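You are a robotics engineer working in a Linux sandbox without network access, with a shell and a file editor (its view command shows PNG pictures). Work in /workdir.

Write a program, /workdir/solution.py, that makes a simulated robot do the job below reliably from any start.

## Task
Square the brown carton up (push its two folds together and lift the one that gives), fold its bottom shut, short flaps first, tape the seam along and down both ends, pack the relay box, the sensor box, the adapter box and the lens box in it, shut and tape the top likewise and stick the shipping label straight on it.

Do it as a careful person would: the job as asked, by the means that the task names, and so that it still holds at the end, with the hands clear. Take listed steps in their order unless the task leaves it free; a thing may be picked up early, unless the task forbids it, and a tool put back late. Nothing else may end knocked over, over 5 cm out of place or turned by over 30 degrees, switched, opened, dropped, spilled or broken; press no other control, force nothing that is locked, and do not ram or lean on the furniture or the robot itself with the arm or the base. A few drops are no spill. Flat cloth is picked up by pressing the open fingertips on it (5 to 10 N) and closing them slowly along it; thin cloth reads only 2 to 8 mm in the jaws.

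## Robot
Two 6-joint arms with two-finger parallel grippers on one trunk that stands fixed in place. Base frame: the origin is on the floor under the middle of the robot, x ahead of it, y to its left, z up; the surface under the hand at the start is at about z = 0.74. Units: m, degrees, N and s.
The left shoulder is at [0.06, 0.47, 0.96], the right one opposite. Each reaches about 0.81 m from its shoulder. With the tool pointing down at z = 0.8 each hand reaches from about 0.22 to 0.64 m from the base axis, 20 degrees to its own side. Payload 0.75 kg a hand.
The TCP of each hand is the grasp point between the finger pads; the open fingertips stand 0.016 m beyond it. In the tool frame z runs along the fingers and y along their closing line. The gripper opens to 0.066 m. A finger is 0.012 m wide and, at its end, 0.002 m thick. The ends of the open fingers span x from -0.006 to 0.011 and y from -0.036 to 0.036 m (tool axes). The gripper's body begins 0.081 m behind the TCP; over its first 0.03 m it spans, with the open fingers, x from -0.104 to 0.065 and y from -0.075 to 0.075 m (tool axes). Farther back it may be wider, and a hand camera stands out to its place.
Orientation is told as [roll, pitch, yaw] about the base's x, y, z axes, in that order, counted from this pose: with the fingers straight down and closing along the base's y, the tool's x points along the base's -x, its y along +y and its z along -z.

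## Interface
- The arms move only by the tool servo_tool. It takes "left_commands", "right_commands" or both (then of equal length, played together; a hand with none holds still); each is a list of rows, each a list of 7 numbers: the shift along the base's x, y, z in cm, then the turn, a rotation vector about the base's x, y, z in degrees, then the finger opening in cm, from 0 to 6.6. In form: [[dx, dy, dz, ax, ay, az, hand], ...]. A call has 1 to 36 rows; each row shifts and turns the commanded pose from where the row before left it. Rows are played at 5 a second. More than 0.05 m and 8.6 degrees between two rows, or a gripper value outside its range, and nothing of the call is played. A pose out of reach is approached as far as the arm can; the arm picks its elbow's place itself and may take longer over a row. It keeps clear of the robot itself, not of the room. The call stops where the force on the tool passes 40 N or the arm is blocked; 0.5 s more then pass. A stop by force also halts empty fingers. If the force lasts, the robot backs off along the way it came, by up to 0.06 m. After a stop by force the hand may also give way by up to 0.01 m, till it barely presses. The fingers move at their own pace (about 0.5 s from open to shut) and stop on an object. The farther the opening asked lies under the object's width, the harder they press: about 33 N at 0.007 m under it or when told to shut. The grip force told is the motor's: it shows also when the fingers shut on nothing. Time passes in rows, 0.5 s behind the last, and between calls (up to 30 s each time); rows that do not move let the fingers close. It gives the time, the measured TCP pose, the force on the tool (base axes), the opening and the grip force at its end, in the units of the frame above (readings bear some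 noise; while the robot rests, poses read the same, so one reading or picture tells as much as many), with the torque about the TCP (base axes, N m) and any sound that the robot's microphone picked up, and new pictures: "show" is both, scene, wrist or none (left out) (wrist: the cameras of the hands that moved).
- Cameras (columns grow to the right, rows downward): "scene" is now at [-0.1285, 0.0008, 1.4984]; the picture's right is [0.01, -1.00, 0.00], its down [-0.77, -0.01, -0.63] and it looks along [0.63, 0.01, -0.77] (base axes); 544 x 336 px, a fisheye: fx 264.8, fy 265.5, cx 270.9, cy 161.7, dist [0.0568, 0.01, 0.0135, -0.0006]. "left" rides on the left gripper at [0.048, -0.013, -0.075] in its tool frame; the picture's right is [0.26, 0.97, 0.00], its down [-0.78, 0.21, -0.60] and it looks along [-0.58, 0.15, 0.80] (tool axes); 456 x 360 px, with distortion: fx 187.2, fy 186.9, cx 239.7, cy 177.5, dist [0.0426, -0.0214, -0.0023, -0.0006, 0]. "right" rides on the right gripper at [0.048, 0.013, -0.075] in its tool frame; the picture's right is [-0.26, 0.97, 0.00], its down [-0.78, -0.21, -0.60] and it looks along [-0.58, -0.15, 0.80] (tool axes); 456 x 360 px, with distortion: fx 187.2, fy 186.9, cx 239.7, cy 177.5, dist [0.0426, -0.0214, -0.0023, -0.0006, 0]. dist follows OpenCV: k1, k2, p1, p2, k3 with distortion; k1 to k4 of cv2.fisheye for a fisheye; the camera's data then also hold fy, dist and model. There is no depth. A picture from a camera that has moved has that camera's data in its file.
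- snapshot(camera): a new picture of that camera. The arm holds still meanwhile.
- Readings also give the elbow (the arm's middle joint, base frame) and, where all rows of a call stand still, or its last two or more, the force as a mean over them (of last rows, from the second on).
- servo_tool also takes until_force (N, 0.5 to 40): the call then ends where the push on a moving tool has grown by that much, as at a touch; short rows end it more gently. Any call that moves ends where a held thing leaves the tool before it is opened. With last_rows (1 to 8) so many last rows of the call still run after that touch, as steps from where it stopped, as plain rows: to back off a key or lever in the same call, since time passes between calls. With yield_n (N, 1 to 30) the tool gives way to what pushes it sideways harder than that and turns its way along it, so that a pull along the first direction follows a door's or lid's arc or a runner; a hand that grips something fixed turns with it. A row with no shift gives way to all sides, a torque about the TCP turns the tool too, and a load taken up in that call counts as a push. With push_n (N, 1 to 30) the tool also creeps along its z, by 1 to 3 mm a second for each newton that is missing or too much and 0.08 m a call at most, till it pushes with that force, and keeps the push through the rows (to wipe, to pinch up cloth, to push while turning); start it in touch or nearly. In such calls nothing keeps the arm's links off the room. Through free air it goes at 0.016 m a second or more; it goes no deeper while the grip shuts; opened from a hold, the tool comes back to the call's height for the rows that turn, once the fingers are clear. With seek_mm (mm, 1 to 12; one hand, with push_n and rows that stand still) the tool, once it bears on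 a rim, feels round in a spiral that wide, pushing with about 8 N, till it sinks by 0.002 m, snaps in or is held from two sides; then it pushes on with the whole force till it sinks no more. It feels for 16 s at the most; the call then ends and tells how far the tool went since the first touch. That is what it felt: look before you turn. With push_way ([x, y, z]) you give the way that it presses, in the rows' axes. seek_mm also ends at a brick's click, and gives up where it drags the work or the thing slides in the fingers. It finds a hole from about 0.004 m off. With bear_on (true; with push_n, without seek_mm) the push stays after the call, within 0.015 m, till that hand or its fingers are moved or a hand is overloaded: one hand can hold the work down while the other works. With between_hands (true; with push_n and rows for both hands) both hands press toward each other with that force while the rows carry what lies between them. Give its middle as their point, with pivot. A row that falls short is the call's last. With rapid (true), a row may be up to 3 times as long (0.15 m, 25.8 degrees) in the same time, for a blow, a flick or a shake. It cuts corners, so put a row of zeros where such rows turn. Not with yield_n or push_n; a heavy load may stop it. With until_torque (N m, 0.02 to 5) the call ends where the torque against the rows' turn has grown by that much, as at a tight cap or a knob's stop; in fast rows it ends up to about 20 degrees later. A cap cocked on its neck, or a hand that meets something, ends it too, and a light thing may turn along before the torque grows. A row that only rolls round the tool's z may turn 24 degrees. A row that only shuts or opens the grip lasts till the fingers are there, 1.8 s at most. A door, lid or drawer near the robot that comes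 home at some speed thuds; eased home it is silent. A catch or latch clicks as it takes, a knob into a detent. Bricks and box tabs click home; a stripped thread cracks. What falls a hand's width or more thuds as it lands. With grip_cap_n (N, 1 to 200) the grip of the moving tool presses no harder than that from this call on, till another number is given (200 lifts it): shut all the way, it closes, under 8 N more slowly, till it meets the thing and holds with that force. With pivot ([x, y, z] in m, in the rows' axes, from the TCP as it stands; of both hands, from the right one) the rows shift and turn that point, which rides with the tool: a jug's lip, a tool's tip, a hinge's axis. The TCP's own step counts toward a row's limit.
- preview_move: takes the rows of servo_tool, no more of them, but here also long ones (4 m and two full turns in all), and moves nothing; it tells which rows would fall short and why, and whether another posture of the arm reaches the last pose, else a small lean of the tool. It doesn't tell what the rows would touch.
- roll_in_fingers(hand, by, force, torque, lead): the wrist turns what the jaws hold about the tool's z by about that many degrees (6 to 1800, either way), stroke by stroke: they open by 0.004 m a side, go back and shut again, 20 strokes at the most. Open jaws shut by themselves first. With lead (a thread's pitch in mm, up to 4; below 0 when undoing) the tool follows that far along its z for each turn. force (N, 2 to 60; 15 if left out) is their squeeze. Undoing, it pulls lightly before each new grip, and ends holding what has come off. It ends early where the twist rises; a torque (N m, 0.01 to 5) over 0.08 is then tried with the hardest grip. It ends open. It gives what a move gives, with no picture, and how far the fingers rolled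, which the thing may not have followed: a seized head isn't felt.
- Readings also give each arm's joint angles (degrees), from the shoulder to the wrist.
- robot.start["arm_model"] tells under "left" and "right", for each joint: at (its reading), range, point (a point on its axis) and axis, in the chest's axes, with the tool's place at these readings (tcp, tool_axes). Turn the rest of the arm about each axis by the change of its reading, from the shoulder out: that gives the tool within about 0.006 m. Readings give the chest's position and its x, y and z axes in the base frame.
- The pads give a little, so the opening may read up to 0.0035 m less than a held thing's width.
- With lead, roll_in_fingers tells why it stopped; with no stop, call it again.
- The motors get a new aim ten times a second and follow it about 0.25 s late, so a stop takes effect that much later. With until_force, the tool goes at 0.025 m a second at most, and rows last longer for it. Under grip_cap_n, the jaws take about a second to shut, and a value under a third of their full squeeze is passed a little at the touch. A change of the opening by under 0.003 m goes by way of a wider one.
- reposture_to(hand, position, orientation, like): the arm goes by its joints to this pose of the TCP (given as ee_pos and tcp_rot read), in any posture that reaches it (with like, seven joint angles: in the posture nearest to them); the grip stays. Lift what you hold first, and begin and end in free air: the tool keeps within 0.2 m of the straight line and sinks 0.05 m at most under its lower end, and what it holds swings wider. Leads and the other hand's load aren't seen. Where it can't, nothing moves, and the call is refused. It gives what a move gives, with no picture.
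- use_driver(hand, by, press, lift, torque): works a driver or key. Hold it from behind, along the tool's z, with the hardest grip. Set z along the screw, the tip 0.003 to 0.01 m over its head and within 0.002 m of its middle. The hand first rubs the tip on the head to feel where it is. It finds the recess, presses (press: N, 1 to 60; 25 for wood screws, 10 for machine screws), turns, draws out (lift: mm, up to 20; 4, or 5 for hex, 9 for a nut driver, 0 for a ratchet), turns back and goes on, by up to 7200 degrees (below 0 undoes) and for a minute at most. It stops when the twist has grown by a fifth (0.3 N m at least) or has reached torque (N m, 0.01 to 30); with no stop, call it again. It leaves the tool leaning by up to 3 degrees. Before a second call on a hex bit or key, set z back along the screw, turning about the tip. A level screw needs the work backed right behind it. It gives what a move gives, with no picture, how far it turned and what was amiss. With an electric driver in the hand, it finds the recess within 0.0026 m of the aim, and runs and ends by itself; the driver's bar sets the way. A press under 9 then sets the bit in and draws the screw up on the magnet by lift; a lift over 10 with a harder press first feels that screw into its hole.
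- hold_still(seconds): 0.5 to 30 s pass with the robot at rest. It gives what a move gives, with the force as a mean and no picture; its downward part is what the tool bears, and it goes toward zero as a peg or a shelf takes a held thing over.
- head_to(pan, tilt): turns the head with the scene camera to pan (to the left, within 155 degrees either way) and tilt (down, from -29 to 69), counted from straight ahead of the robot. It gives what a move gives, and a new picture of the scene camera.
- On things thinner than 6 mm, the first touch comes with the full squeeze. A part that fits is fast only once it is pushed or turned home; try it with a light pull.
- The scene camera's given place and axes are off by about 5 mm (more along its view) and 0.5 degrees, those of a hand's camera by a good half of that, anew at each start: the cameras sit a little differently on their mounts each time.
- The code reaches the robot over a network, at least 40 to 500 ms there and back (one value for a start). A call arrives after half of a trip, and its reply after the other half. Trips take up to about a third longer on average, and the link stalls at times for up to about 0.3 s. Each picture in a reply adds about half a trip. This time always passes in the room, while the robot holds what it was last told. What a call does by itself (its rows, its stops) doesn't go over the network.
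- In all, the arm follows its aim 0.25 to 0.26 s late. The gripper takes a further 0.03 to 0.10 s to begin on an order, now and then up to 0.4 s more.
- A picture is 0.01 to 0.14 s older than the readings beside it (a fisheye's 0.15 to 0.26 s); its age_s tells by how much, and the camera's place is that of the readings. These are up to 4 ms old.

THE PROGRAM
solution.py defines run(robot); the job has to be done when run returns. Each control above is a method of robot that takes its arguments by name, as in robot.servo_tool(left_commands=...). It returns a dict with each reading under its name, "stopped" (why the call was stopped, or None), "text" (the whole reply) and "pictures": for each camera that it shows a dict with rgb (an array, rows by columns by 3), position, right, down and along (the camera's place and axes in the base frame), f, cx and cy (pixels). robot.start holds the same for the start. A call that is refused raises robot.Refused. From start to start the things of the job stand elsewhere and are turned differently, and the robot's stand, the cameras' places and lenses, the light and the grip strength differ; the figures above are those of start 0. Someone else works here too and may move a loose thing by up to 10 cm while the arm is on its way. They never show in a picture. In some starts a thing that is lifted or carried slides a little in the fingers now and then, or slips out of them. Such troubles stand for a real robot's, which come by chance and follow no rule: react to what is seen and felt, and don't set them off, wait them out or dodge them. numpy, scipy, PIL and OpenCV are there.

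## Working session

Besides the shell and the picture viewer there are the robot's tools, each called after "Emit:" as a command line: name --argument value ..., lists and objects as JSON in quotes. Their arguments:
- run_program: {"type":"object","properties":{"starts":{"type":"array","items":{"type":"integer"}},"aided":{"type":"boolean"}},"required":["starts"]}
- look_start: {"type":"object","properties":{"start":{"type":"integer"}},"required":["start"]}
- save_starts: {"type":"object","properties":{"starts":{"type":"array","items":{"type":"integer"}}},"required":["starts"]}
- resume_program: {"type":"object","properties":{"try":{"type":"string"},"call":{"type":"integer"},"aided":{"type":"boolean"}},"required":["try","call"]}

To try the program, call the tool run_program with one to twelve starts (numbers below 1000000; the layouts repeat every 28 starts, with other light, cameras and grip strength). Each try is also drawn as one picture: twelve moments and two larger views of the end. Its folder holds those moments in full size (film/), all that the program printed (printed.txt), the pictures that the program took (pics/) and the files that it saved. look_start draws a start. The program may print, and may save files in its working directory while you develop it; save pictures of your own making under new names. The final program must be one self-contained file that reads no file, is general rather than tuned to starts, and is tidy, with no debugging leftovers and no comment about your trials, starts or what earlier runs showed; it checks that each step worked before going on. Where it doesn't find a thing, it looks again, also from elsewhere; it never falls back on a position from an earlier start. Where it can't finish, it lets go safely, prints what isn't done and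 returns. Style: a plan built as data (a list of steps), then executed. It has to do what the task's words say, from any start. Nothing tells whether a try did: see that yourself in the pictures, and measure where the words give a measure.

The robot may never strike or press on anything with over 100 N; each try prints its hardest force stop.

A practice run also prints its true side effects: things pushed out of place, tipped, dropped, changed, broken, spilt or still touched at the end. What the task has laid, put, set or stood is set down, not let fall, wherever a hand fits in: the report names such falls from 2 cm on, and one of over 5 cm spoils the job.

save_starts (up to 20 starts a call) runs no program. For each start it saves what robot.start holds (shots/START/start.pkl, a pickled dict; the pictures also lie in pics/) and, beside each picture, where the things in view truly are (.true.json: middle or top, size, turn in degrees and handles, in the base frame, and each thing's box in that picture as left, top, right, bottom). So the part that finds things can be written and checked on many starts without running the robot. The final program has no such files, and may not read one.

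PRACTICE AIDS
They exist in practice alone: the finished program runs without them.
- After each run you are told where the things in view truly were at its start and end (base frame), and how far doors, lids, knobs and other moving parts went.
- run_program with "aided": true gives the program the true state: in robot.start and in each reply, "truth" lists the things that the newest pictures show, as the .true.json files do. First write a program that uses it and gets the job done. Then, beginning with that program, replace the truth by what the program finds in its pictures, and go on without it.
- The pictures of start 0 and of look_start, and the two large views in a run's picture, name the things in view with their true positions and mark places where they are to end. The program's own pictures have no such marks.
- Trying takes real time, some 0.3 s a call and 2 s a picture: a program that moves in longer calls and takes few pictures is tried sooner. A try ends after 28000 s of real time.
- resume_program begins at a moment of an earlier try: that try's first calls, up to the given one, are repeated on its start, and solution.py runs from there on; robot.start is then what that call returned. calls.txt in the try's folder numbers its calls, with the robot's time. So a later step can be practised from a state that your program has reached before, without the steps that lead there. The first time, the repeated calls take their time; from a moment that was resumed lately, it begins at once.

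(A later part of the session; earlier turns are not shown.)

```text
truly, parts that move: brown carton back bottom flap turns from 90 (shut) to 0 (open) degrees: 0 at the start, 0 to 90.3 on the way, 90 at the end; brown carton back wall turns from 90 (shut) to 0 (open) degrees: 178 at the start, 45 to 178 on the way, 87.9 at the end; brown carton front bottom flap turns from 90 (shut) to 0 (open) degrees: 0 at the start, 0 to 90.3 on the way, 90 at the end; brown carton back top flap turns from 90 (shut) to 0 (open) degrees: 0 at the start, -63.6 to 90.3 on the way, 90.3 at the end; brown carton left bottom flap turns from 90 (shut) to 0 (open) degrees: 0 at the start, 0 to 138.4 on the way, 89.7 at the end; brown carton left wall turns from 90 (shut) to 0 (open) degrees: 2 at the start, 2 to 135 on the way, 92.1 at the end; brown carton front top flap turns from 90 (shut) to 0 (open) degrees: 0 at the start, -67.1 to 90.3 on the way, 90.2 at the end; brown carton left top flap turns from 90 (shut) to 0 (open) degrees: 0 at the start, 0 to 119.8 on the way, 90 at the end
Step 1: calibrate the arms and cameras.
Step 2: find the things.
Step 3: make room for the carton.
Step 4: square the carton up.
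Step 5: stand it bottom up.
Step 6: fold the short bottom flaps.
Step 7: fold the long bottom flaps.
Step 8: tape the bottom seam from one end.
Step 9: turn the carton a quarter round.
Step 10: turn it another quarter.
Step 11: tape the bottom seam from the other end.
Step 12: turn the carton upright.
Step 13: spread the long top flaps.
Step 14: pack the relay box.
Step 15: pack the sensor box.
Step 16: draw the lens box near.
Step 17: pack the adapter box.
Step 18: pack the lens box.
Step 19: set the carton straight.
Step 20: fold the short top flaps.
Step 21: fold the long top flaps.
Step 22: tape the top seam from one end.
Step 23: turn the carton a quarter round.
Step 24: turn it another quarter.
Step 25: tape the top seam from the other end.
Step 26: make room for the label.
Step 27: take the label.
Step 28: stick the label on.
Step 29: look at the label.
Step 30: clear the hands.
The carton is packed, taped and labelled.

start 141: the program ran to its end; ended at 923 s after 415 calls; force stops 0; side effects: none; picture: runs/076_start141/film.png
truly, at the start (base frame, m): brown carton middle [0.417, 0.009, 0.742], turned -88.0 degrees; relay box middle [0.459, 0.214, 0.755], turned 2.0 degrees; brown carton inside top [0.373, 0.007, 0.818], turned -88.0 degrees; sensor box middle [0.342, 0.193, 0.756], turned -12.0 degrees; adapter box middle [0.65, 0.117, 0.757], turned -81.0 degrees; lens box middle [0.608, 0.206, 0.762], turned -7.0 degrees; shipping label middle [0.631, -0.11, 0.815], turned -80.0 degrees; brown carton back bottom flap middle [0.333, -0.144, 0.751], turned to 0.0 degrees (shut 90.0, open 0.0); brown carton back wall middle [0.422, -0.141, 0.751], turned to 178.0 degrees (shut 90.0, open 0.0); brown carton front bottom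 flap middle [0.328, 0.006, 0.742], turned to 0.0 degrees (shut 90.0, open 0.0); brown carton left bottom flap middle [0.331, 0.036, 0.748], turned to 0.0 degrees (shut 90.0, open 0.0); brown carton left wall middle [0.416, 0.039, 0.748], turned to 2.0 degrees (shut 90.0, open 0.0); brown carton back top flap middle [0.511, -0.138, 0.751], turned to 0.0 degrees (shut 90.0, open 0.0); brown carton front top flap middle [0.506, 0.012, 0.742], turned to 0.0 degrees (shut 90.0, open 0.0); brown carton left top flap middle [0.501, 0.042, 0.748], turned to 0.0 degrees (shut 90.0, open 0.0); red tape gun middle [0.416, -0.311, 0.769], turned 4.0 degrees
truly, at the end (base frame, m): brown carton middle [0.4, 0.108, 0.792], turned -72.0 degrees; shipping label middle [0.303, 0.059, 0.845], turned 16.0 degrees; brown carton right top flap middle [0.348, 0.022, 0.839], turned to 90.0 degrees (shut 90.0, open 0.0); brown carton right wall middle [0.359, -0.014, 0.792], turned to 91.9 degrees (shut 90.0, open 0.0); brown carton back top flap middle [0.289, 0.078, 0.843], turned to 90.3 degrees (shut 90.0, open 0.0); brown carton front top flap middle [0.364, 0.097, 0.843], turned to 90.3 degrees (shut 90.0, open 0.0); brown carton back wall middle [0.252, 0.067, 0.792], turned to 88.1 degrees (shut 90.0, open 0.0); brown carton left top flap middle [0.305, 0.153, 0.839], turned to 90.0 degrees (shut 90.0, open 0.0); brown carton left wall middle [0.294, 0.189, 0.792], turned to 91.9 degrees (shut 90.0, open 0.0); red tape gun middle [0.417, -0.316, 0.769], turned 3.0 degrees; label feeder middle [0.657, -0.105, 0.777], turned -80.0 degrees
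truly, parts that move: brown carton back bottom flap turns from 90 (shut) to 0 (open) degrees: 0 at the start, 0 to 90.3 on the way, 90 at the end; brown carton back wall turns from 90 (shut) to 0 (open) degrees: 178 at the start, 45 to 178 on the way, 88.1 at the end; brown carton front bottom flap turns from 90 (shut) to 0 (open) degrees: 0 at the start, 0 to 90.3 on the way, 90 at the end; brown carton left bottom flap turns from 90 (shut) to 0 (open) degrees: 0 at the start, 0 to 138.9 on the way, 89.7 at the end; brown carton left wall turns from 90 (shut) to 0 (open) degrees: 2 at the start, 2 to 135 on the way, 91.9 at the end; brown carton back top flap turns from 90 (shut) to 0 (open) degrees: 0 at the start, -60.2 to 90.3 on the way, 90.3 at the end; brown carton front top flap turns from 90 (shut) to 0 (open) degrees: 0 at the start, -65.3 to 90.3 on the way, 90.3 at the end; brown carton left top flap turns from 90 (shut) to 0 (open) degrees: 0 at the start, 0 to 119.9 on the way, 90 at the end
Step 1: calibrate the arms and cameras.
Step 2: find the things.
Step 3: make room for the carton.
Step 4: square the carton up.
Step 5: stand it bottom up.
Step 6: fold the short bottom flaps.
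Step 7: fold the long bottom flaps.
Step 8: tape the bottom seam from one end.
Step 9: turn the carton a quarter round.
Step 10: turn it another quarter.
Step 11: tape the bottom seam from the other end.
Step 12: turn the carton upright.
Step 13: spread the long top flaps.
Step 14: pack the relay box.
Step 15: pack the sensor box.
Step 16: draw the lens box near.
Step 17: pack the adapter box.
Step 18: pack the lens box.
Step 19: set the carton straight.
Step 20: fold the short top flaps.
Step 21: fold the long top flaps.
Step 22: tape the top seam from one end.
Step 23: turn the carton a quarter round.
Step 24: turn it another quarter.
Step 25: tape the top seam from the other end.
Step 26: make room for the label.
Step 27: take the label.
Step 28: stick the label on.
Step 29: look at the label.
Step 30: clear the hands.
The carton is packed, taped and labelled.

start 142: the program ran to its end; ended at 946 s after 435 calls; force stops 0; side effects: ship label is still touched; ship label does not stay where it was left; picture: runs/076_start142/film.png
truly, at the start (base frame, m): brown carton middle [0.378, 0.049, 0.742], turned -89.0 degrees; relay box middle [0.495, 0.196, 0.755], turned 2.0 degrees; brown carton inside top [0.333, 0.049, 0.818], turned -89.0 degrees; sensor box middle [0.336, 0.225, 0.756], turned 10.0 degrees; adapter box middle [0.61, 0.071, 0.757], turned -99.0 degrees; lens box middle [0.643, 0.176, 0.762], turned 2.0 degrees; shipping label middle [0.651, -0.126, 0.815], turned -72.0 degrees; brown carton back wall middle [0.379, -0.101, 0.751], turned to 178.0 degrees (shut 90.0, open 0.0); brown carton back bottom flap middle [0.29, -0.102, 0.751], turned to 0.0 degrees (shut 90.0, open 0.0); brown carton back top flap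 middle [0.468, -0.1, 0.751], turned to 0.0 degrees (shut 90.0, open 0.0); brown carton front bottom flap middle [0.289, 0.048, 0.742], turned to 0.0 degrees (shut 90.0, open 0.0); brown carton left wall middle [0.377, 0.079, 0.748], turned to 2.0 degrees (shut 90.0, open 0.0); brown carton left bottom flap middle [0.292, 0.078, 0.748], turned to 0.0 degrees (shut 90.0, open 0.0); red tape gun middle [0.418, -0.297, 0.769], turned 3.0 degrees; brown carton front top flap middle [0.466, 0.05, 0.742], turned to 0.0 degrees (shut 90.0, open 0.0); brown carton left top flap middle [0.462, 0.08, 0.748], turned to 0.0 degrees (shut 90.0, open 0.0)
truly, at the end (base frame, m): brown carton middle [0.419, 0.114, 0.792], turned -70.0 degrees; shipping label middle [0.521, -0.208, 1.002], turned -145.0 degrees; brown carton left top flap middle [0.321, 0.155, 0.839], turned to 90.0 degrees (shut 90.0, open 0.0); brown carton left wall middle [0.31, 0.192, 0.792], turned to 92.1 degrees (shut 90.0, open 0.0); red tape gun middle [0.415, -0.298, 0.769], turned 3.0 degrees; brown carton front top flap middle [0.383, 0.101, 0.843], turned to 90.3 degrees (shut 90.0, open 0.0); brown carton back top flap middle [0.308, 0.081, 0.843], turned to 90.3 degrees (shut 90.0, open 0.0); label feeder middle [0.676, -0.118, 0.777], turned -72.0 degrees; brown carton back wall middle [0.272, 0.068, 0.792], turned to 87.9 degrees (shut 90.0, open 0.0); brown carton right top flap middle [0.37, 0.027, 0.839], turned to 90.0 degrees (shut 90.0, open 0.0); power adapter middle [0.59, -0.428, 0.756], turned -93.0 degrees; brown carton right wall middle [0.381, -0.01, 0.792], turned to 92.1 degrees (shut 90.0, open 0.0); power adapter middle [0.684, -0.43, 0.756], turned -87.0 degrees; power adapter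 middle [0.586, -0.5, 0.756], turned -94.0 degrees; power adapter middle [0.68, -0.502, 0.756], turned -85.0 degrees; fuse cap middle [0.785, -0.43, 0.754], turned -90.0 degrees
truly, parts that move: brown carton back wall turns from 90 (shut) to 0 (open) degrees: 178 at the start, 45 to 178 on the way, 87.9 at the end; brown carton back bottom flap turns from 90 (shut) to 0 (open) degrees: 0 at the start, 0 to 90.3 on the way, 90 at the end; brown carton back top flap turns from 90 (shut) to 0 (open) degrees: 0 at the start, -60.5 to 90.3 on the way, 90.3 at the end; brown carton front bottom flap turns from 90 (shut) to 0 (open) degrees: 0 at the start, 0 to 90.3 on the way, 90 at the end; brown carton left wall turns from 90 (shut) to 0 (open) degrees: 2 at the start, 2 to 135 on the way, 92.1 at the end; brown carton left bottom flap turns from 90 (shut) to 0 (open) degrees: 0 at the start, 0 to 139.3 on the way, 89.7 at the end; brown carton front top flap turns from 90 (shut) to 0 (open) degrees: 0 at the start, -70.4 to 90.3 on the way, 90.3 at the end; brown carton left top flap turns from 90 (shut) to 0 (open) degrees: 0 at the start, 0 to 119 on the way, 90 at the end
Step 1: calibrate the arms and cameras.
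Step 2: find the things.
Step 3: make room for the carton.
Step 4: square the carton up.
Step 5: stand it bottom up.
Step 6: fold the short bottom flaps.
Step 7: fold the long bottom flaps.
Step 8: tape the bottom seam from one end.
Step 9: turn the carton a quarter round.
Step 10: turn it another quarter.
Step 11: tape the bottom seam from the other end.
Step 12: turn the carton upright.
Step 13: spread the long top flaps.
Step 14: pack the relay box.
Step 15: pack the sensor box.
Step 16: draw the lens box near.
Step 17: pack the adapter box.
Step 18: pack the lens box.
Step 19: set the carton straight.
Step 20: fold the short top flaps.
Step 21: fold the long top flaps.
Step 22: tape the top seam from one end.
Step 23: turn the carton a quarter round.
Step 24: turn it another quarter.
Step 25: tape the top seam from the other end.
Step 26: make room for the label.
Step 27: take the label.
Step 28: stick the label on.
Trouble: the label is not in the fingers.
Trouble: the label is not to be seen as it should be.
Trouble: the label is not to be seen as it should be.
Not done: stick the label on; look at the label; clear the hands.

start 145: the program ran to its end; ended at 996 s after 417 calls; force stops 0; side effects: none; picture: runs/076_start145/film.png
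truly, at the start (base frame, m): relay box middle [0.474, 0.197, 0.755], turned -1.0 degrees; brown carton inside top [0.36, 0.036, 0.818], turned -109.0 degrees; sensor box middle [0.35, 0.23, 0.756], turned 15.0 degrees; adapter box middle [0.632, 0.107, 0.757], turned -60.0 degrees; lens box middle [0.623, 0.21, 0.762], turned 23.0 degrees; shipping label middle [0.672, -0.107, 0.815], turned -105.0 degrees; brown carton back wall middle [0.353, -0.12, 0.751], turned to 178.0 degrees (shut 90.0, open 0.0); brown carton back bottom flap middle [0.269, -0.091, 0.751], turned to 0.0 degrees (shut 90.0, open 0.0); brown carton back top flap middle [0.437, -0.149, 0.751], turned to 0.0 degrees (shut 90.0, open 0.0); brown carton left wall middle [0.412, 0.05, 0.748], turned to 2.0 degrees (shut 90.0, open 0.0); brown carton front bottom flap middle [0.318, 0.051, 0.742], turned to 0.0 degrees (shut 90.0, open 0.0); brown carton left bottom flap middle [0.332, 0.078, 0.748], turned to 0.0 degrees (shut 90.0, open 0.0); brown carton front top flap middle [0.486, -0.008, 0.742], turned to 0.0 degrees (shut 90.0, open 0.0); brown carton left top flap middle [0.492, 0.022, 0.748], turned to 0.0 degrees (shut 90.0, open 0.0); red tape gun middle [0.464, -0.293, 0.769], turned 2.0 degrees; label feeder middle [0.697, -0.113, 0.777], turned -105.0 degrees
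truly, at the end (base frame, m): brown carton middle [0.409, 0.11, 0.792], turned -72.0 degrees; shipping label middle [0.318, 0.065, 0.845], turned 19.0 degrees; brown carton right top flap middle [0.359, 0.024, 0.839], turned to 90.0 degrees (shut 90.0, open 0.0); brown carton right wall middle [0.369, -0.013, 0.792], turned to 92.2 degrees (shut 90.0, open 0.0); brown carton back top flap middle [0.298, 0.079, 0.843], turned to 90.3 degrees (shut 90.0, open 0.0); brown carton front top flap middle [0.373, 0.098, 0.843], turned to 90.3 degrees (shut 90.0, open 0.0); brown carton back wall middle [0.262, 0.067, 0.792], turned to 87.8 degrees (shut 90.0, open 0.0); brown carton left top flap middle [0.312, 0.154, 0.839], turned to 90.0 degrees (shut 90.0, open 0.0); brown carton left wall middle [0.302, 0.19, 0.792], turned to 92.2 degrees (shut 90.0, open 0.0); red tape gun middle [0.465, -0.292, 0.769], turned 2.0 degrees; label feeder middle [0.697, -0.113, 0.777], turned -105.0 degrees
truly, parts that move: brown carton back wall turns from 90 (shut) to 0 (open) degrees: 178 at the start, 45 to 178 on the way, 87.8 at the end; brown carton back bottom flap turns from 90 (shut) to 0 (open) degrees: 0 at the start, 0 to 90.3 on the way, 90 at the end; brown carton back top flap turns from 90 (shut) to 0 (open) degrees: 0 at the start, -62.1 to 90.3 on the way, 90.3 at the end; brown carton left wall turns from 90 (shut) to 0 (open) degrees: 2 at the start, 2 to 135 on the way, 92.2 at the end; brown carton front bottom flap turns from 90 (shut) to 0 (open) degrees: 0 at the start, 0 to 90.3 on the way, 90 at the end; brown carton left bottom flap turns from 90 (shut) to 0 (open) degrees: 0 at the start, 0 to 137 on the way, 89.7 at the end; brown carton front top flap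 turns from 90 (shut) to 0 (open) degrees: 0 at the start, -63.8 to 90.3 on the way, 90.3 at the end; brown carton left top flap turns from 90 (shut) to 0 (open) degrees: 0 at the start, 0 to 122.5 on the way, 90 at the end
Step 1: calibrate the arms and cameras.
Step 2: find the things.
Step 3: make room for the carton.
Step 4: square the carton up.
Step 5: stand it bottom up.
Step 6: fold the short bottom flaps.
Step 7: fold the long bottom flaps.
Step 8: tape the bottom seam from one end.
Step 9: turn the carton a quarter round.
Step 10: turn it another quarter.
Step 11: tape the bottom seam from the other end.
Step 12: turn the carton upright.
Step 13: spread the long top flaps.
Step 14: pack the relay box.
Step 15: pack the sensor box.
Step 16: draw the lens box near.
Step 17: pack the adapter box.
Step 18: pack the lens box.
Step 19: set the carton straight.
Step 20: fold the short top flaps.
Step 21: fold the long top flaps.
Step 22: tape the top seam from one end.
Step 23: turn the carton a quarter round.
Step 24: turn it another quarter.
Step 25: tape the top seam from the other end.
Step 26: make room for the label.
Step 27: take the label.
Step 28: stick the label on.
Step 29: look at the label.
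Step 30: clear the hands.
The carton is packed, taped and labelled.

start 150: the program ran to its end; ended at 1038 s after 423 calls; force stops 0; side effects: none; picture: runs/076_start150/film.png
truly, at the start (base frame, m): brown carton middle [0.419, 0.025, 0.742], turned -72.0 degrees; relay box middle [0.467, 0.225, 0.755], turned -9.0 degrees; brown carton inside top [0.376, 0.011, 0.818], turned -72.0 degrees; sensor box middle [0.345, 0.191, 0.756], turned 5.0 degrees; adapter box middle [0.606, 0.071, 0.757], turned -64.0 degrees; lens box middle [0.592, 0.173, 0.762], turned 24.0 degrees; shipping label middle [0.675, -0.143, 0.815], turned -89.0 degrees; brown carton left top flap middle [0.49, 0.079, 0.748], turned to 0.0 degrees (shut 90.0, open 0.0); brown carton left wall middle [0.409, 0.054, 0.748], turned to 2.0 degrees (shut 90.0, open 0.0); brown carton front top flap middle [0.503, 0.052, 0.742], turned to 0.0 degrees (shut 90.0, open 0.0); brown carton front bottom flap middle [0.334, -0.002, 0.742], turned to 0.0 degrees (shut 90.0, open 0.0); brown carton back bottom flap middle [0.379, -0.145, 0.751], turned to 0.0 degrees (shut 90.0, open 0.0); brown carton left bottom flap middle [0.328, 0.028, 0.748], turned to 0.0 degrees (shut 90.0, open 0.0); brown carton back wall middle [0.464, -0.118, 0.751], turned to 178.0 degrees (shut 90.0, open 0.0); red tape gun middle [0.444, -0.292, 0.769], turned 1.0 degrees; brown carton back top flap middle [0.548, -0.091, 0.751], turned to 0.0 degrees (shut 90.0, open 0.0)
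truly, at the end (base frame, m): brown carton middle [0.396, 0.104, 0.792], turned -73.0 degrees; shipping label middle [0.306, 0.061, 0.845], turned 16.0 degrees; brown carton right top flap middle [0.343, 0.018, 0.839], turned to 90.0 degrees (shut 90.0, open 0.0); brown carton right wall middle [0.353, -0.018, 0.792], turned to 91.9 degrees (shut 90.0, open 0.0); brown carton back top flap middle [0.284, 0.075, 0.843], turned to 90.3 degrees (shut 90.0, open 0.0); brown carton front top flap middle [0.359, 0.093, 0.843], turned to 90.2 degrees (shut 90.0, open 0.0); brown carton back wall middle [0.247, 0.063, 0.792], turned to 88.1 degrees (shut 90.0, open 0.0); brown carton left top flap middle [0.3, 0.149, 0.839], turned to 90.0 degrees (shut 90.0, open 0.0); red tape gun middle [0.439, -0.29, 0.769], turned 1.0 degrees; brown carton left wall middle [0.29, 0.186, 0.792], turned to 91.9 degrees (shut 90.0, open 0.0); label feeder middle [0.701, -0.143, 0.777], turned -89.0 degrees
truly, parts that move: brown carton left top flap turns from 90 (shut) to 0 (open) degrees: 0 at the start, 0 to 118.7 on the way, 90 at the end; brown carton left wall turns from 90 (shut) to 0 (open) degrees: 2 at the start, 2 to 135 on the way, 91.9 at the end; brown carton front top flap turns from 90 (shut) to 0 (open) degrees: 0 at the start, -63.8 to 90.3 on the way, 90.2 at the end; brown carton front bottom flap turns from 90 (shut) to 0 (open) degrees: 0 at the start, 0 to 90.3 on the way, 90 at the end; brown carton back bottom flap turns from 90 (shut) to 0 (open) degrees: 0 at the start, 0 to 90.3 on the way, 90 at the end; brown carton left bottom flap turns from 90 (shut) to 0 (open) degrees: 0 at the start, 0 to 133.4 on the way, 89.7 at the end; brown carton back wall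 turns from 90 (shut) to 0 (open) degrees: 178 at the start, 45 to 178 on the way, 88.1 at the end; brown carton back top flap turns from 90 (shut) to 0 (open) degrees: 0 at the start, -61.9 to 90.3 on the way, 90.3 at the end
Step 1: calibrate the arms and cameras.
Step 2: find the things.
Step 3: make room for the carton.
Step 4: square the carton up.
Step 5: stand it bottom up.
Step 6: fold the short bottom flaps.
Step 7: fold the long bottom flaps.
Step 8: tape the bottom seam from one end.
Step 9: turn the carton a quarter round.
Step 10: turn it another quarter.
Step 11: tape the bottom seam from the other end.
Step 12: turn the carton upright.
Step 13: spread the long top flaps.
Step 14: pack the relay box.
Step 15: pack the sensor box.
Step 16: draw the lens box near.
Step 17: pack the adapter box.
Step 18: pack the lens box.
Step 19: set the carton straight.
Step 20: fold the short top flaps.
Step 21: fold the long top flaps.
Step 22: tape the top seam from one end.
Step 23: turn the carton a quarter round.
Step 24: turn it another quarter.
Step 25: tape the top seam from the other end.
Step 26: make room for the label.
Step 27: take the label.
Step 28: stick the label on.
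Step 29: look at the label.
Step 30: clear the hands.
The carton is packed, taped and labelled.
```

```bash
cd /workdir && cmp solution.py dev/solution076.py && echo same && cat runs/076_start142/printed.txt && ls runs/076_start142 runs/076_start142/pics | tail -40 && cat src/i_label.py
```

```text
same
Step 1: calibrate the arms and cameras.
Step 2: find the things.
Step 3: make room for the carton.
Step 4: square the carton up.
Step 5: stand it bottom up.
Step 6: fold the short bottom flaps.
Step 7: fold the long bottom flaps.
Step 8: tape the bottom seam from one end.
Step 9: turn the carton a quarter round.
Step 10: turn it another quarter.
Step 11: tape the bottom seam from the other end.
Step 12: turn the carton upright.
Step 13: spread the long top flaps.
Step 14: pack the relay box.
Step 15: pack the sensor box.
Step 16: draw the lens box near.
Step 17: pack the adapter box.
Step 18: pack the lens box.
Step 19: set the carton straight.
Step 20: fold the short top flaps.
Step 21: fold the long top flaps.
Step 22: tape the top seam from one end.
Step 23: turn the carton a quarter round.
Step 24: turn it another quarter.
Step 25: tape the top seam from the other end.
Step 26: make room for the label.
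Step 27: take the label.
Step 28: stick the label on.
Trouble: the label is not in the fingers.
Trouble: the label is not to be seen as it should be.
Trouble: the label is not to be seen as it should be.
Not done: stick the label on; look at the label; clear the hands.
422_scene.json
422_scene.png
423_scene.json
423_scene.png
424_scene.json
424_scene.png
426_right.json
426_right.png
429_scene.json
429_scene.png
431_scene.json
431_scene.png
432_scene.json
432_scene.png
436_scene.json
436_scene.png
440_scene.json
440_scene.png
444_scene.json
444_scene.png
445_scene.json
445_scene.png
448_scene.json
448_scene.png
450_scene.json
450_scene.png
451_left.json
451_left.png
454_scene.json
454_scene.png
457_scene.json
457_scene.png
459_right.json
459_right.png
460_scene.json
460_scene.png
463_scene.json
463_scene.png
465_right.json
465_right.png
# ---------------------------------------------------------------- the label

LABEL_PLACE = level(-0.03, -0.02, 90, 0.002)


def push_left(job, y):
    """Pushes the carton to the left, so that the right hand can come at its top nearly level."""
    def pusher(along, z):
        return job.carton.top @ pose([0, along - HALF_LENGTH, z], rot(X, 50) @ rot(Z, 90) @ DOWN)

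    y = min(y, job.edge - 0.14)
    job.park("left")
    job.approach(job.carton, lambda _: job.travel("right", pusher(-0.04, 0.02), grip=OPEN))
    by = max(0, y - job.carton.T[1, 3])
    job.go(leg(right=pusher(-0.02, -0.05)), leg(0.015, right=pusher(by, -0.05)), leg(right=pusher(by - 0.04, -0.03)),
           leg(right=pusher(by - 0.06, 0.08)))
    job.carton.T = job.carton.T @ pose(by * Y)
    expect(job.find(job.carton)[1, 3] > y - 0.03, "the carton does not slide")


def on_label(T, turn, depth, pitch, up=0.0):
    """The pose of the right hand that comes from this far to the right and pinches the label's end this deep."""
    return T @ pose([depth - LABEL / 2, 0, up], rot(Y, pitch) @ rot(Z, turn) @ axes(X, x=-Y))


def way_to_label(job):
    """The turn and the pitch of the hand: as level as the things beside the label allow."""
    def room(way):
        poses = [on_label(job.label.T, way[0], depth, way[1]) for depth in (-0.02, 0.012)]
        postures = [job.right.posture(T, -1) for T in poses]
        return min(0.01, *[job.clearance("right", q, job.label) - 10 * miss for q, miss in postures])

    ways = [(turn, pitch) for pitch in (15, 20, 25, 30) for turn in (20, 12, 5, 28, -3)]
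    note("  label way", max(ways, key=room), round(room(max(ways, key=room)), 3))  #D
    return max(ways, key=room)


def take_label(job):
    """Pinches the end of the label and peels it off."""
    def hover(T):
        job.travel("right", on_label(T, way_to_label(job)[0], -0.06, 25, 0.085), -1, 0.03)

    job.right.carry()
    job.find(job.label)
    T = job.approach(job.label, hover)
    turn, pitch = way_to_label(job)
    job.label_turn = turn
    job.go(leg(right=on_label(T, turn, -0.025, pitch, 0.025)), leg(right=on_label(T, turn, -0.02, pitch)),
           leg(0.01, right=on_label(T, turn, 0.012, pitch, -0.002)))
    with contextlib.suppress(Stopped):
        job.go(leg(rows=4, right_grip=0))
    job.insist(leg(0.005, right=on_label(T, turn, 0.01, pitch - 5, 0.02)),
               leg(0.015, right=on_label(T, turn, 0, 10, 0.1)))
    left_behind = Fit([job.look("scene")], label_shape(), T, on_table(0.003, 2), 3, None)
    note("  left behind", round(left_behind.quality, 2), left_behind.count, job.right.gap)  #D
    expect(left_behind.quality < 0.55, "the label has stayed on its feeder")
    job.right.carry(job.label)


def stick_label(job):
    """Lays the label along the seam, its free end first, and presses it on piece by piece."""
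    carton, twist = job.carton, 0.0

    def place():
        return carton.top @ LABEL_PLACE

    def held(up, pitch):
        T = on_label(place(), job.label_turn, LABEL - np.sqrt(0.102 ** 2 - 0.9 * min(up, 0.07) ** 2), pitch, up)
        return turned(T, T[:3, 3], Z, -twist)

    def presser(x, up):
        return place() @ pose([x, 0, up], axes([-0.5, 0, -0.86], x=Z))

    def tap(x):
        return [leg(left=presser(x, 0.014)), leg(0.008, left=presser(x, 0.002)),
                leg(rows=3, left=presser(x, 0), left_push=-8 * Z)]

    def hover(_):
        job.travel("right", held(0.1, 12), -1)
        job.travel("left", presser(0.09, 0.07), grip=0.04)

    if job.right.holds is None:
        take_label(job)
    job.find(carton)
    job.approach(carton, hover)
    job.go(leg(right=held(0.072, 12)))
    guess = pose(job.right.now[:3, 3], place()[:3, :3] @ rot(Y, 30)) @ pose([LABEL / 2 - 0.012, 0, 0])
    views, spread = [job.look("scene"), job.look("left")], [0.008, 0.008, 0.004, 3, 6, 7, 0, 0]
    fit = Fit(views, label_shape(), Fit(views[:1], label_shape(), guess, spread, 6, "card").T, spread, 12, "card")
    if fit.quality < 0.4:
        job.right.carry()
        raise Trouble("the label is not in the fingers")
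    twist = wrap(yaw_of(fit.T @ pose(R=rot(Z, -90))) - yaw_of(carton.T))
    note("label", show(fit.T), round(fit.quality, 2), "twist", round(twist, 1), truth("shipping label", "centre"), truth("shipping label", "yaw"))  #D
    job.go(leg(right=held(0.072, 12), rows=2), leg(0.008, right=held(0.045, 12)), leg(0.005, right=held(0.025, 17)),
           leg(0.005, right=held(0.006, 22)))
    job.go(*tap(0.04), leg(left=presser(0.04, 0.014)), *tap(-0.005))
    job.go(leg(rows=3, right=shifted(job.right.goal, 0.003 * Z), right_grip=0.008))
    job.right.carry()
    job.go(leg(0.005, right=shifted(job.right.goal, -0.03 * place()[:3, 0])))
    job.go(leg(right=shifted(job.right.goal, 0.03 * Z - 0.05 * place()[:3, 0])), leg(left=presser(-0.005, 0.014)),
           *tap(-0.04), leg(left=presser(-0.04, 0.014)), leg(left=presser(0.05, 0.09)))


def check_label(job):
    job.park("left")
    job.find(job.carton)
    place = job.carton.top @ LABEL_PLACE
    fit = locate(job.look("scene"), label_shape(), place, 0.03, 15, behind="card")
    note("label on", show(inv(place) @ fit.T), round(fit.quality, 2))  #D
    expect(fit.quality > 0.6 and abs(yaw_of(inv(place) @ fit.T)) < 6, "the label does not lie straight on the carton")
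```

```bash
cd /workdir && cat /tmp/end.py; python3 /tmp/end.py 076; tail -60 runs/076_start142/calls.txt
```

```text
import sys,glob,cv2,numpy as np,re
run=sys.argv[1]
rows=[]
for d in sorted(glob.glob(f'/workdir/runs/{run}_start*'),key=lambda d:int(d.split('start')[-1])):
    f=sorted(glob.glob(d+'/pics/*_scene.png'))[-1]
    im=cv2.imread(f)[135:275,170:350];im=cv2.resize(im,None,fx=2.6,fy=2.6,interpolation=cv2.INTER_CUBIC)
    cv2.putText(im,d.split('start')[-1],(5,25),0,.9,(0,0,255),2);rows.append(im)
rows+=[rows[0]*0]*(-len(rows)%4)
cv2.imwrite('/workdir/view/b.png',np.vstack([np.hstack(rows[i:i+4]) for i in range(0,len(rows),4)]))
376 831.8 s servo_tool
377 838.0 s servo_tool
378 838.1 s snapshot
379 842.0 s servo_tool
380 843.0 s servo_tool
381 844.8 s servo_tool
382 848.2 s servo_tool
383 849.8 s servo_tool
384 851.1 s servo_tool
385 854.5 s servo_tool
386 860.4 s servo_tool
387 860.4 s snapshot
388 863.1 s servo_tool
389 865.1 s servo_tool
390 867.3 s servo_tool
391 872.1 s servo_tool
392 872.2 s snapshot
393 872.5 s snapshot
394 873.2 s snapshot
395 875.5 s servo_tool
396 875.5 s snapshot
397 877.8 s servo_tool
398 881.4 s servo_tool
399 881.4 s snapshot
400 886.9 s servo_tool
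401 886.9 s snapshot
402 887.7 s snapshot
403 889.3 s servo_tool
404 890.2 s servo_tool
405 892.8 s servo_tool
406 892.9 s snapshot
407 896.0 s servo_tool
408 897.5 s reposture_to
409 898.5 s servo_tool
410 898.5 s snapshot
411 901.0 s servo_tool
412 902.6 s servo_tool
413 905.4 s servo_tool
414 905.5 s snapshot
415 905.6 s snapshot
416 909.9 s servo_tool
417 914.9 s servo_tool
418 915.0 s snapshot
419 918.3 s servo_tool
420 918.3 s snapshot
421 918.4 s snapshot
422 920.1 s servo_tool
423 921.5 s servo_tool
424 921.6 s snapshot
425 927.3 s servo_tool
426 933.5 s servo_tool
427 933.5 s snapshot
428 937.0 s servo_tool
429 937.0 s snapshot
430 937.9 s snapshot
431 939.5 s servo_tool
432 942.1 s servo_tool
433 942.2 s snapshot
434 945.6 s servo_tool
435 945.6 s snapshot
```

View /workdir/view/b.png

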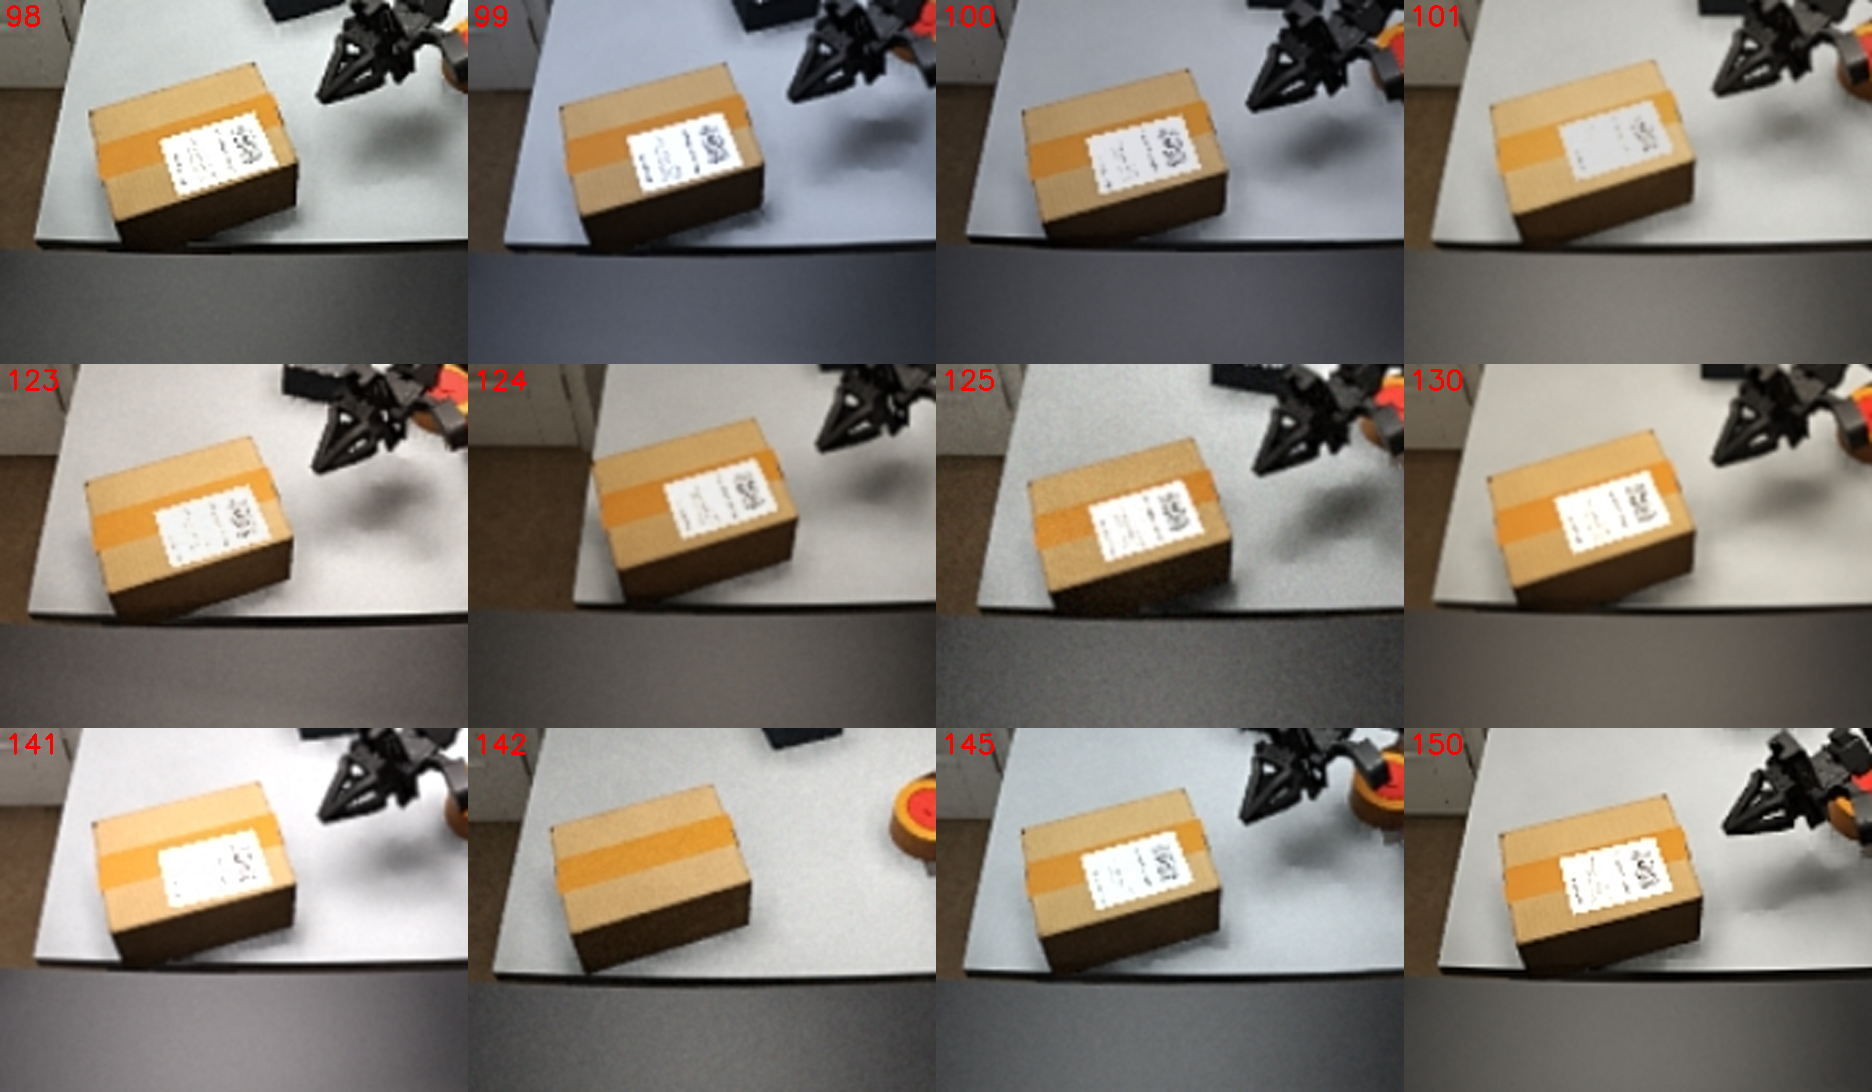

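```bash
cd /workdir && ls runs/076_start142/pics/*.png | tail -24 | xargs -n1 basename | tr '\n' ' '; python3 dev/mont.py view/a.png 4 0.9 $(ls runs/076_start142/pics/*.png | tail -16); cat dev/mont.py; cat src/k_plan.py
```

```text
399_scene.png 402_right.png 407_right.png 416_right.png 422_scene.png 423_scene.png 424_scene.png 426_right.png 429_scene.png 431_scene.png 432_scene.png 436_scene.png 440_scene.png 444_scene.png 445_scene.png 448_scene.png 450_scene.png 451_left.png 454_scene.png 457_scene.png 459_right.png 460_scene.png 463_scene.png 465_right.png import sys,cv2,numpy as np
def mont(files,out,cols=2,scale=1.0,crop=None,label=True):
    ims=[]
    for f in files:
        im=cv2.imread(f) if isinstance(f,str) else f
        if crop: im=im[crop[1]:crop[3],crop[0]:crop[2]]
        im=cv2.resize(im,None,fx=scale,fy=scale,interpolation=cv2.INTER_CUBIC if scale>1 else cv2.INTER_AREA)
        if label and isinstance(f,str): cv2.putText(im,'/'.join(f.split('/')[-3:])[-34:],(3,12),0,0.4,(0,255,255),1)
        ims.append(im)
    h=max(i.shape[0] for i in ims);w=max(i.shape[1] for i in ims)
    rows=(len(ims)+cols-1)//cols
    M=np.zeros((rows*h,cols*w,3),np.uint8)
    for k,i in enumerate(ims): M[k//cols*h:k//cols*h+i.shape[0],k%cols*w:k%cols*w+i.shape[1]]=i
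    cv2.imwrite(out,M)
if __name__=='__main__':
    out=sys.argv[1];cols=int(sys.argv[2]);scale=float(sys.argv[3]);crop=None;a=sys.argv[4:]
    if ',' in a[0]: crop=list(map(int,a[0].split(',')));a=a[1:]
    mont(a,out,cols,scale,crop)
# ---------------------------------------------------------------- the job

def finish(job):
    job.lift(0.08, *HANDS)


PLAN = [
    ("calibrate the arms and cameras", calibrate),
    ("find the things", find_all),
    ("make room for the carton", make_room),
    ("square the carton up", square_up),
    ("stand it bottom up", stand_bottom_up, (0.36, -0.05, 10)),
    ("fold the short bottom flaps", fold_short_flaps, 150),
    ("fold the long bottom flaps", fold_long_flaps),
    ("tape the bottom seam from one end", tape_seam),
    ("turn the carton a quarter round", spin, 1, (0.36, -0.01, 102)),
    ("turn it another quarter", spin, 2, (0.375, -0.045, 106)),
    ("tape the bottom seam from the other end", tape_seam),
    ("turn the carton upright", turn_upright, (0.355, -0.02, 14)),
    ("spread the long top flaps", spread_long_flaps),
    ("pack the relay box", pack, "relay"),
    ("pack the sensor box", pack, "sensor"),
    ("draw the lens box near", clear_the_way, "lens"),
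    ("pack the adapter box", pack, "adapter"),
    ("pack the lens box", pack, "lens"),
    ("set the carton straight", set_straight, (0.355, -0.02, 14)),
    ("fold the short top flaps", fold_short_flaps, 135),
    ("fold the long top flaps", fold_long_flaps),
    ("tape the top seam from one end", tape_seam),
    ("turn the carton a quarter round", spin, 1, (0.36, -0.01, 104)),
    ("turn it another quarter", spin, 2, (0.375, -0.045, 110)),
    ("tape the top seam from the other end", tape_seam),
    ("make room for the label", push_left, 0.1),
    ("take the label", take_label),
    ("stick the label on", stick_label),
    ("look at the label", check_label),
    ("clear the hands", finish),
]


def back_off(job):
    """Draws the hands back from what they touch; only the one that holds the flaps shut stays."""
    for hand, arm in job.arms.items():
        if arm.holds is not job.carton and arm.now[2, 3] < 1.02:
            if arm.holds is None and arm.gap > arm.grip + 0.002:
                job.insist(leg(rows=3, **{hand + "_grip": min(OPEN, arm.gap + 0.01)}))
            back = shifted(arm.now, 0.01 * Z - 0.025 * arm.now[:3, 2])
            job.insist(leg(0.015, **{hand: back}), leg(**{hand: shifted(back, 0.06 * Z)}))


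def attempt(job, step, *arguments):
    """Carries a step out, three times at the most, and tells whether it worked."""
    for _ in range(3):
        try:
            step(job, *arguments)
            return True
        except (Trouble, job.robot.Refused) as trouble:
            note("TROUBLE", trouble)  #D
            print(f"Trouble: {trouble}.")
        with contextlib.suppress(Trouble, job.robot.Refused):
            back_off(job)
    return False


def let_go(job):
    """Sets down what the hands still hold and draws them clear."""
    if has_gun(job):
        lay_gun_down(job)
    for name in BOXES:
        if has_box(job, name):
            put_box_back(job, name)
    job.left.carry()
    back_off(job)


def run(robot):
    job = Job(robot)
    for number, (words, step, *arguments) in enumerate(PLAN):
        begin(words)  #D
        print(f"Step {number + 1}: {words}.")
        if not attempt(job, step, *arguments):
            attempt(job, let_go)
            print("Failed:", words); return  #D
            print("Not done: " + "; ".join(entry[0] for entry in PLAN[number:]) + ".")
            return
    print("The carton is packed, taped and labelled.")
```

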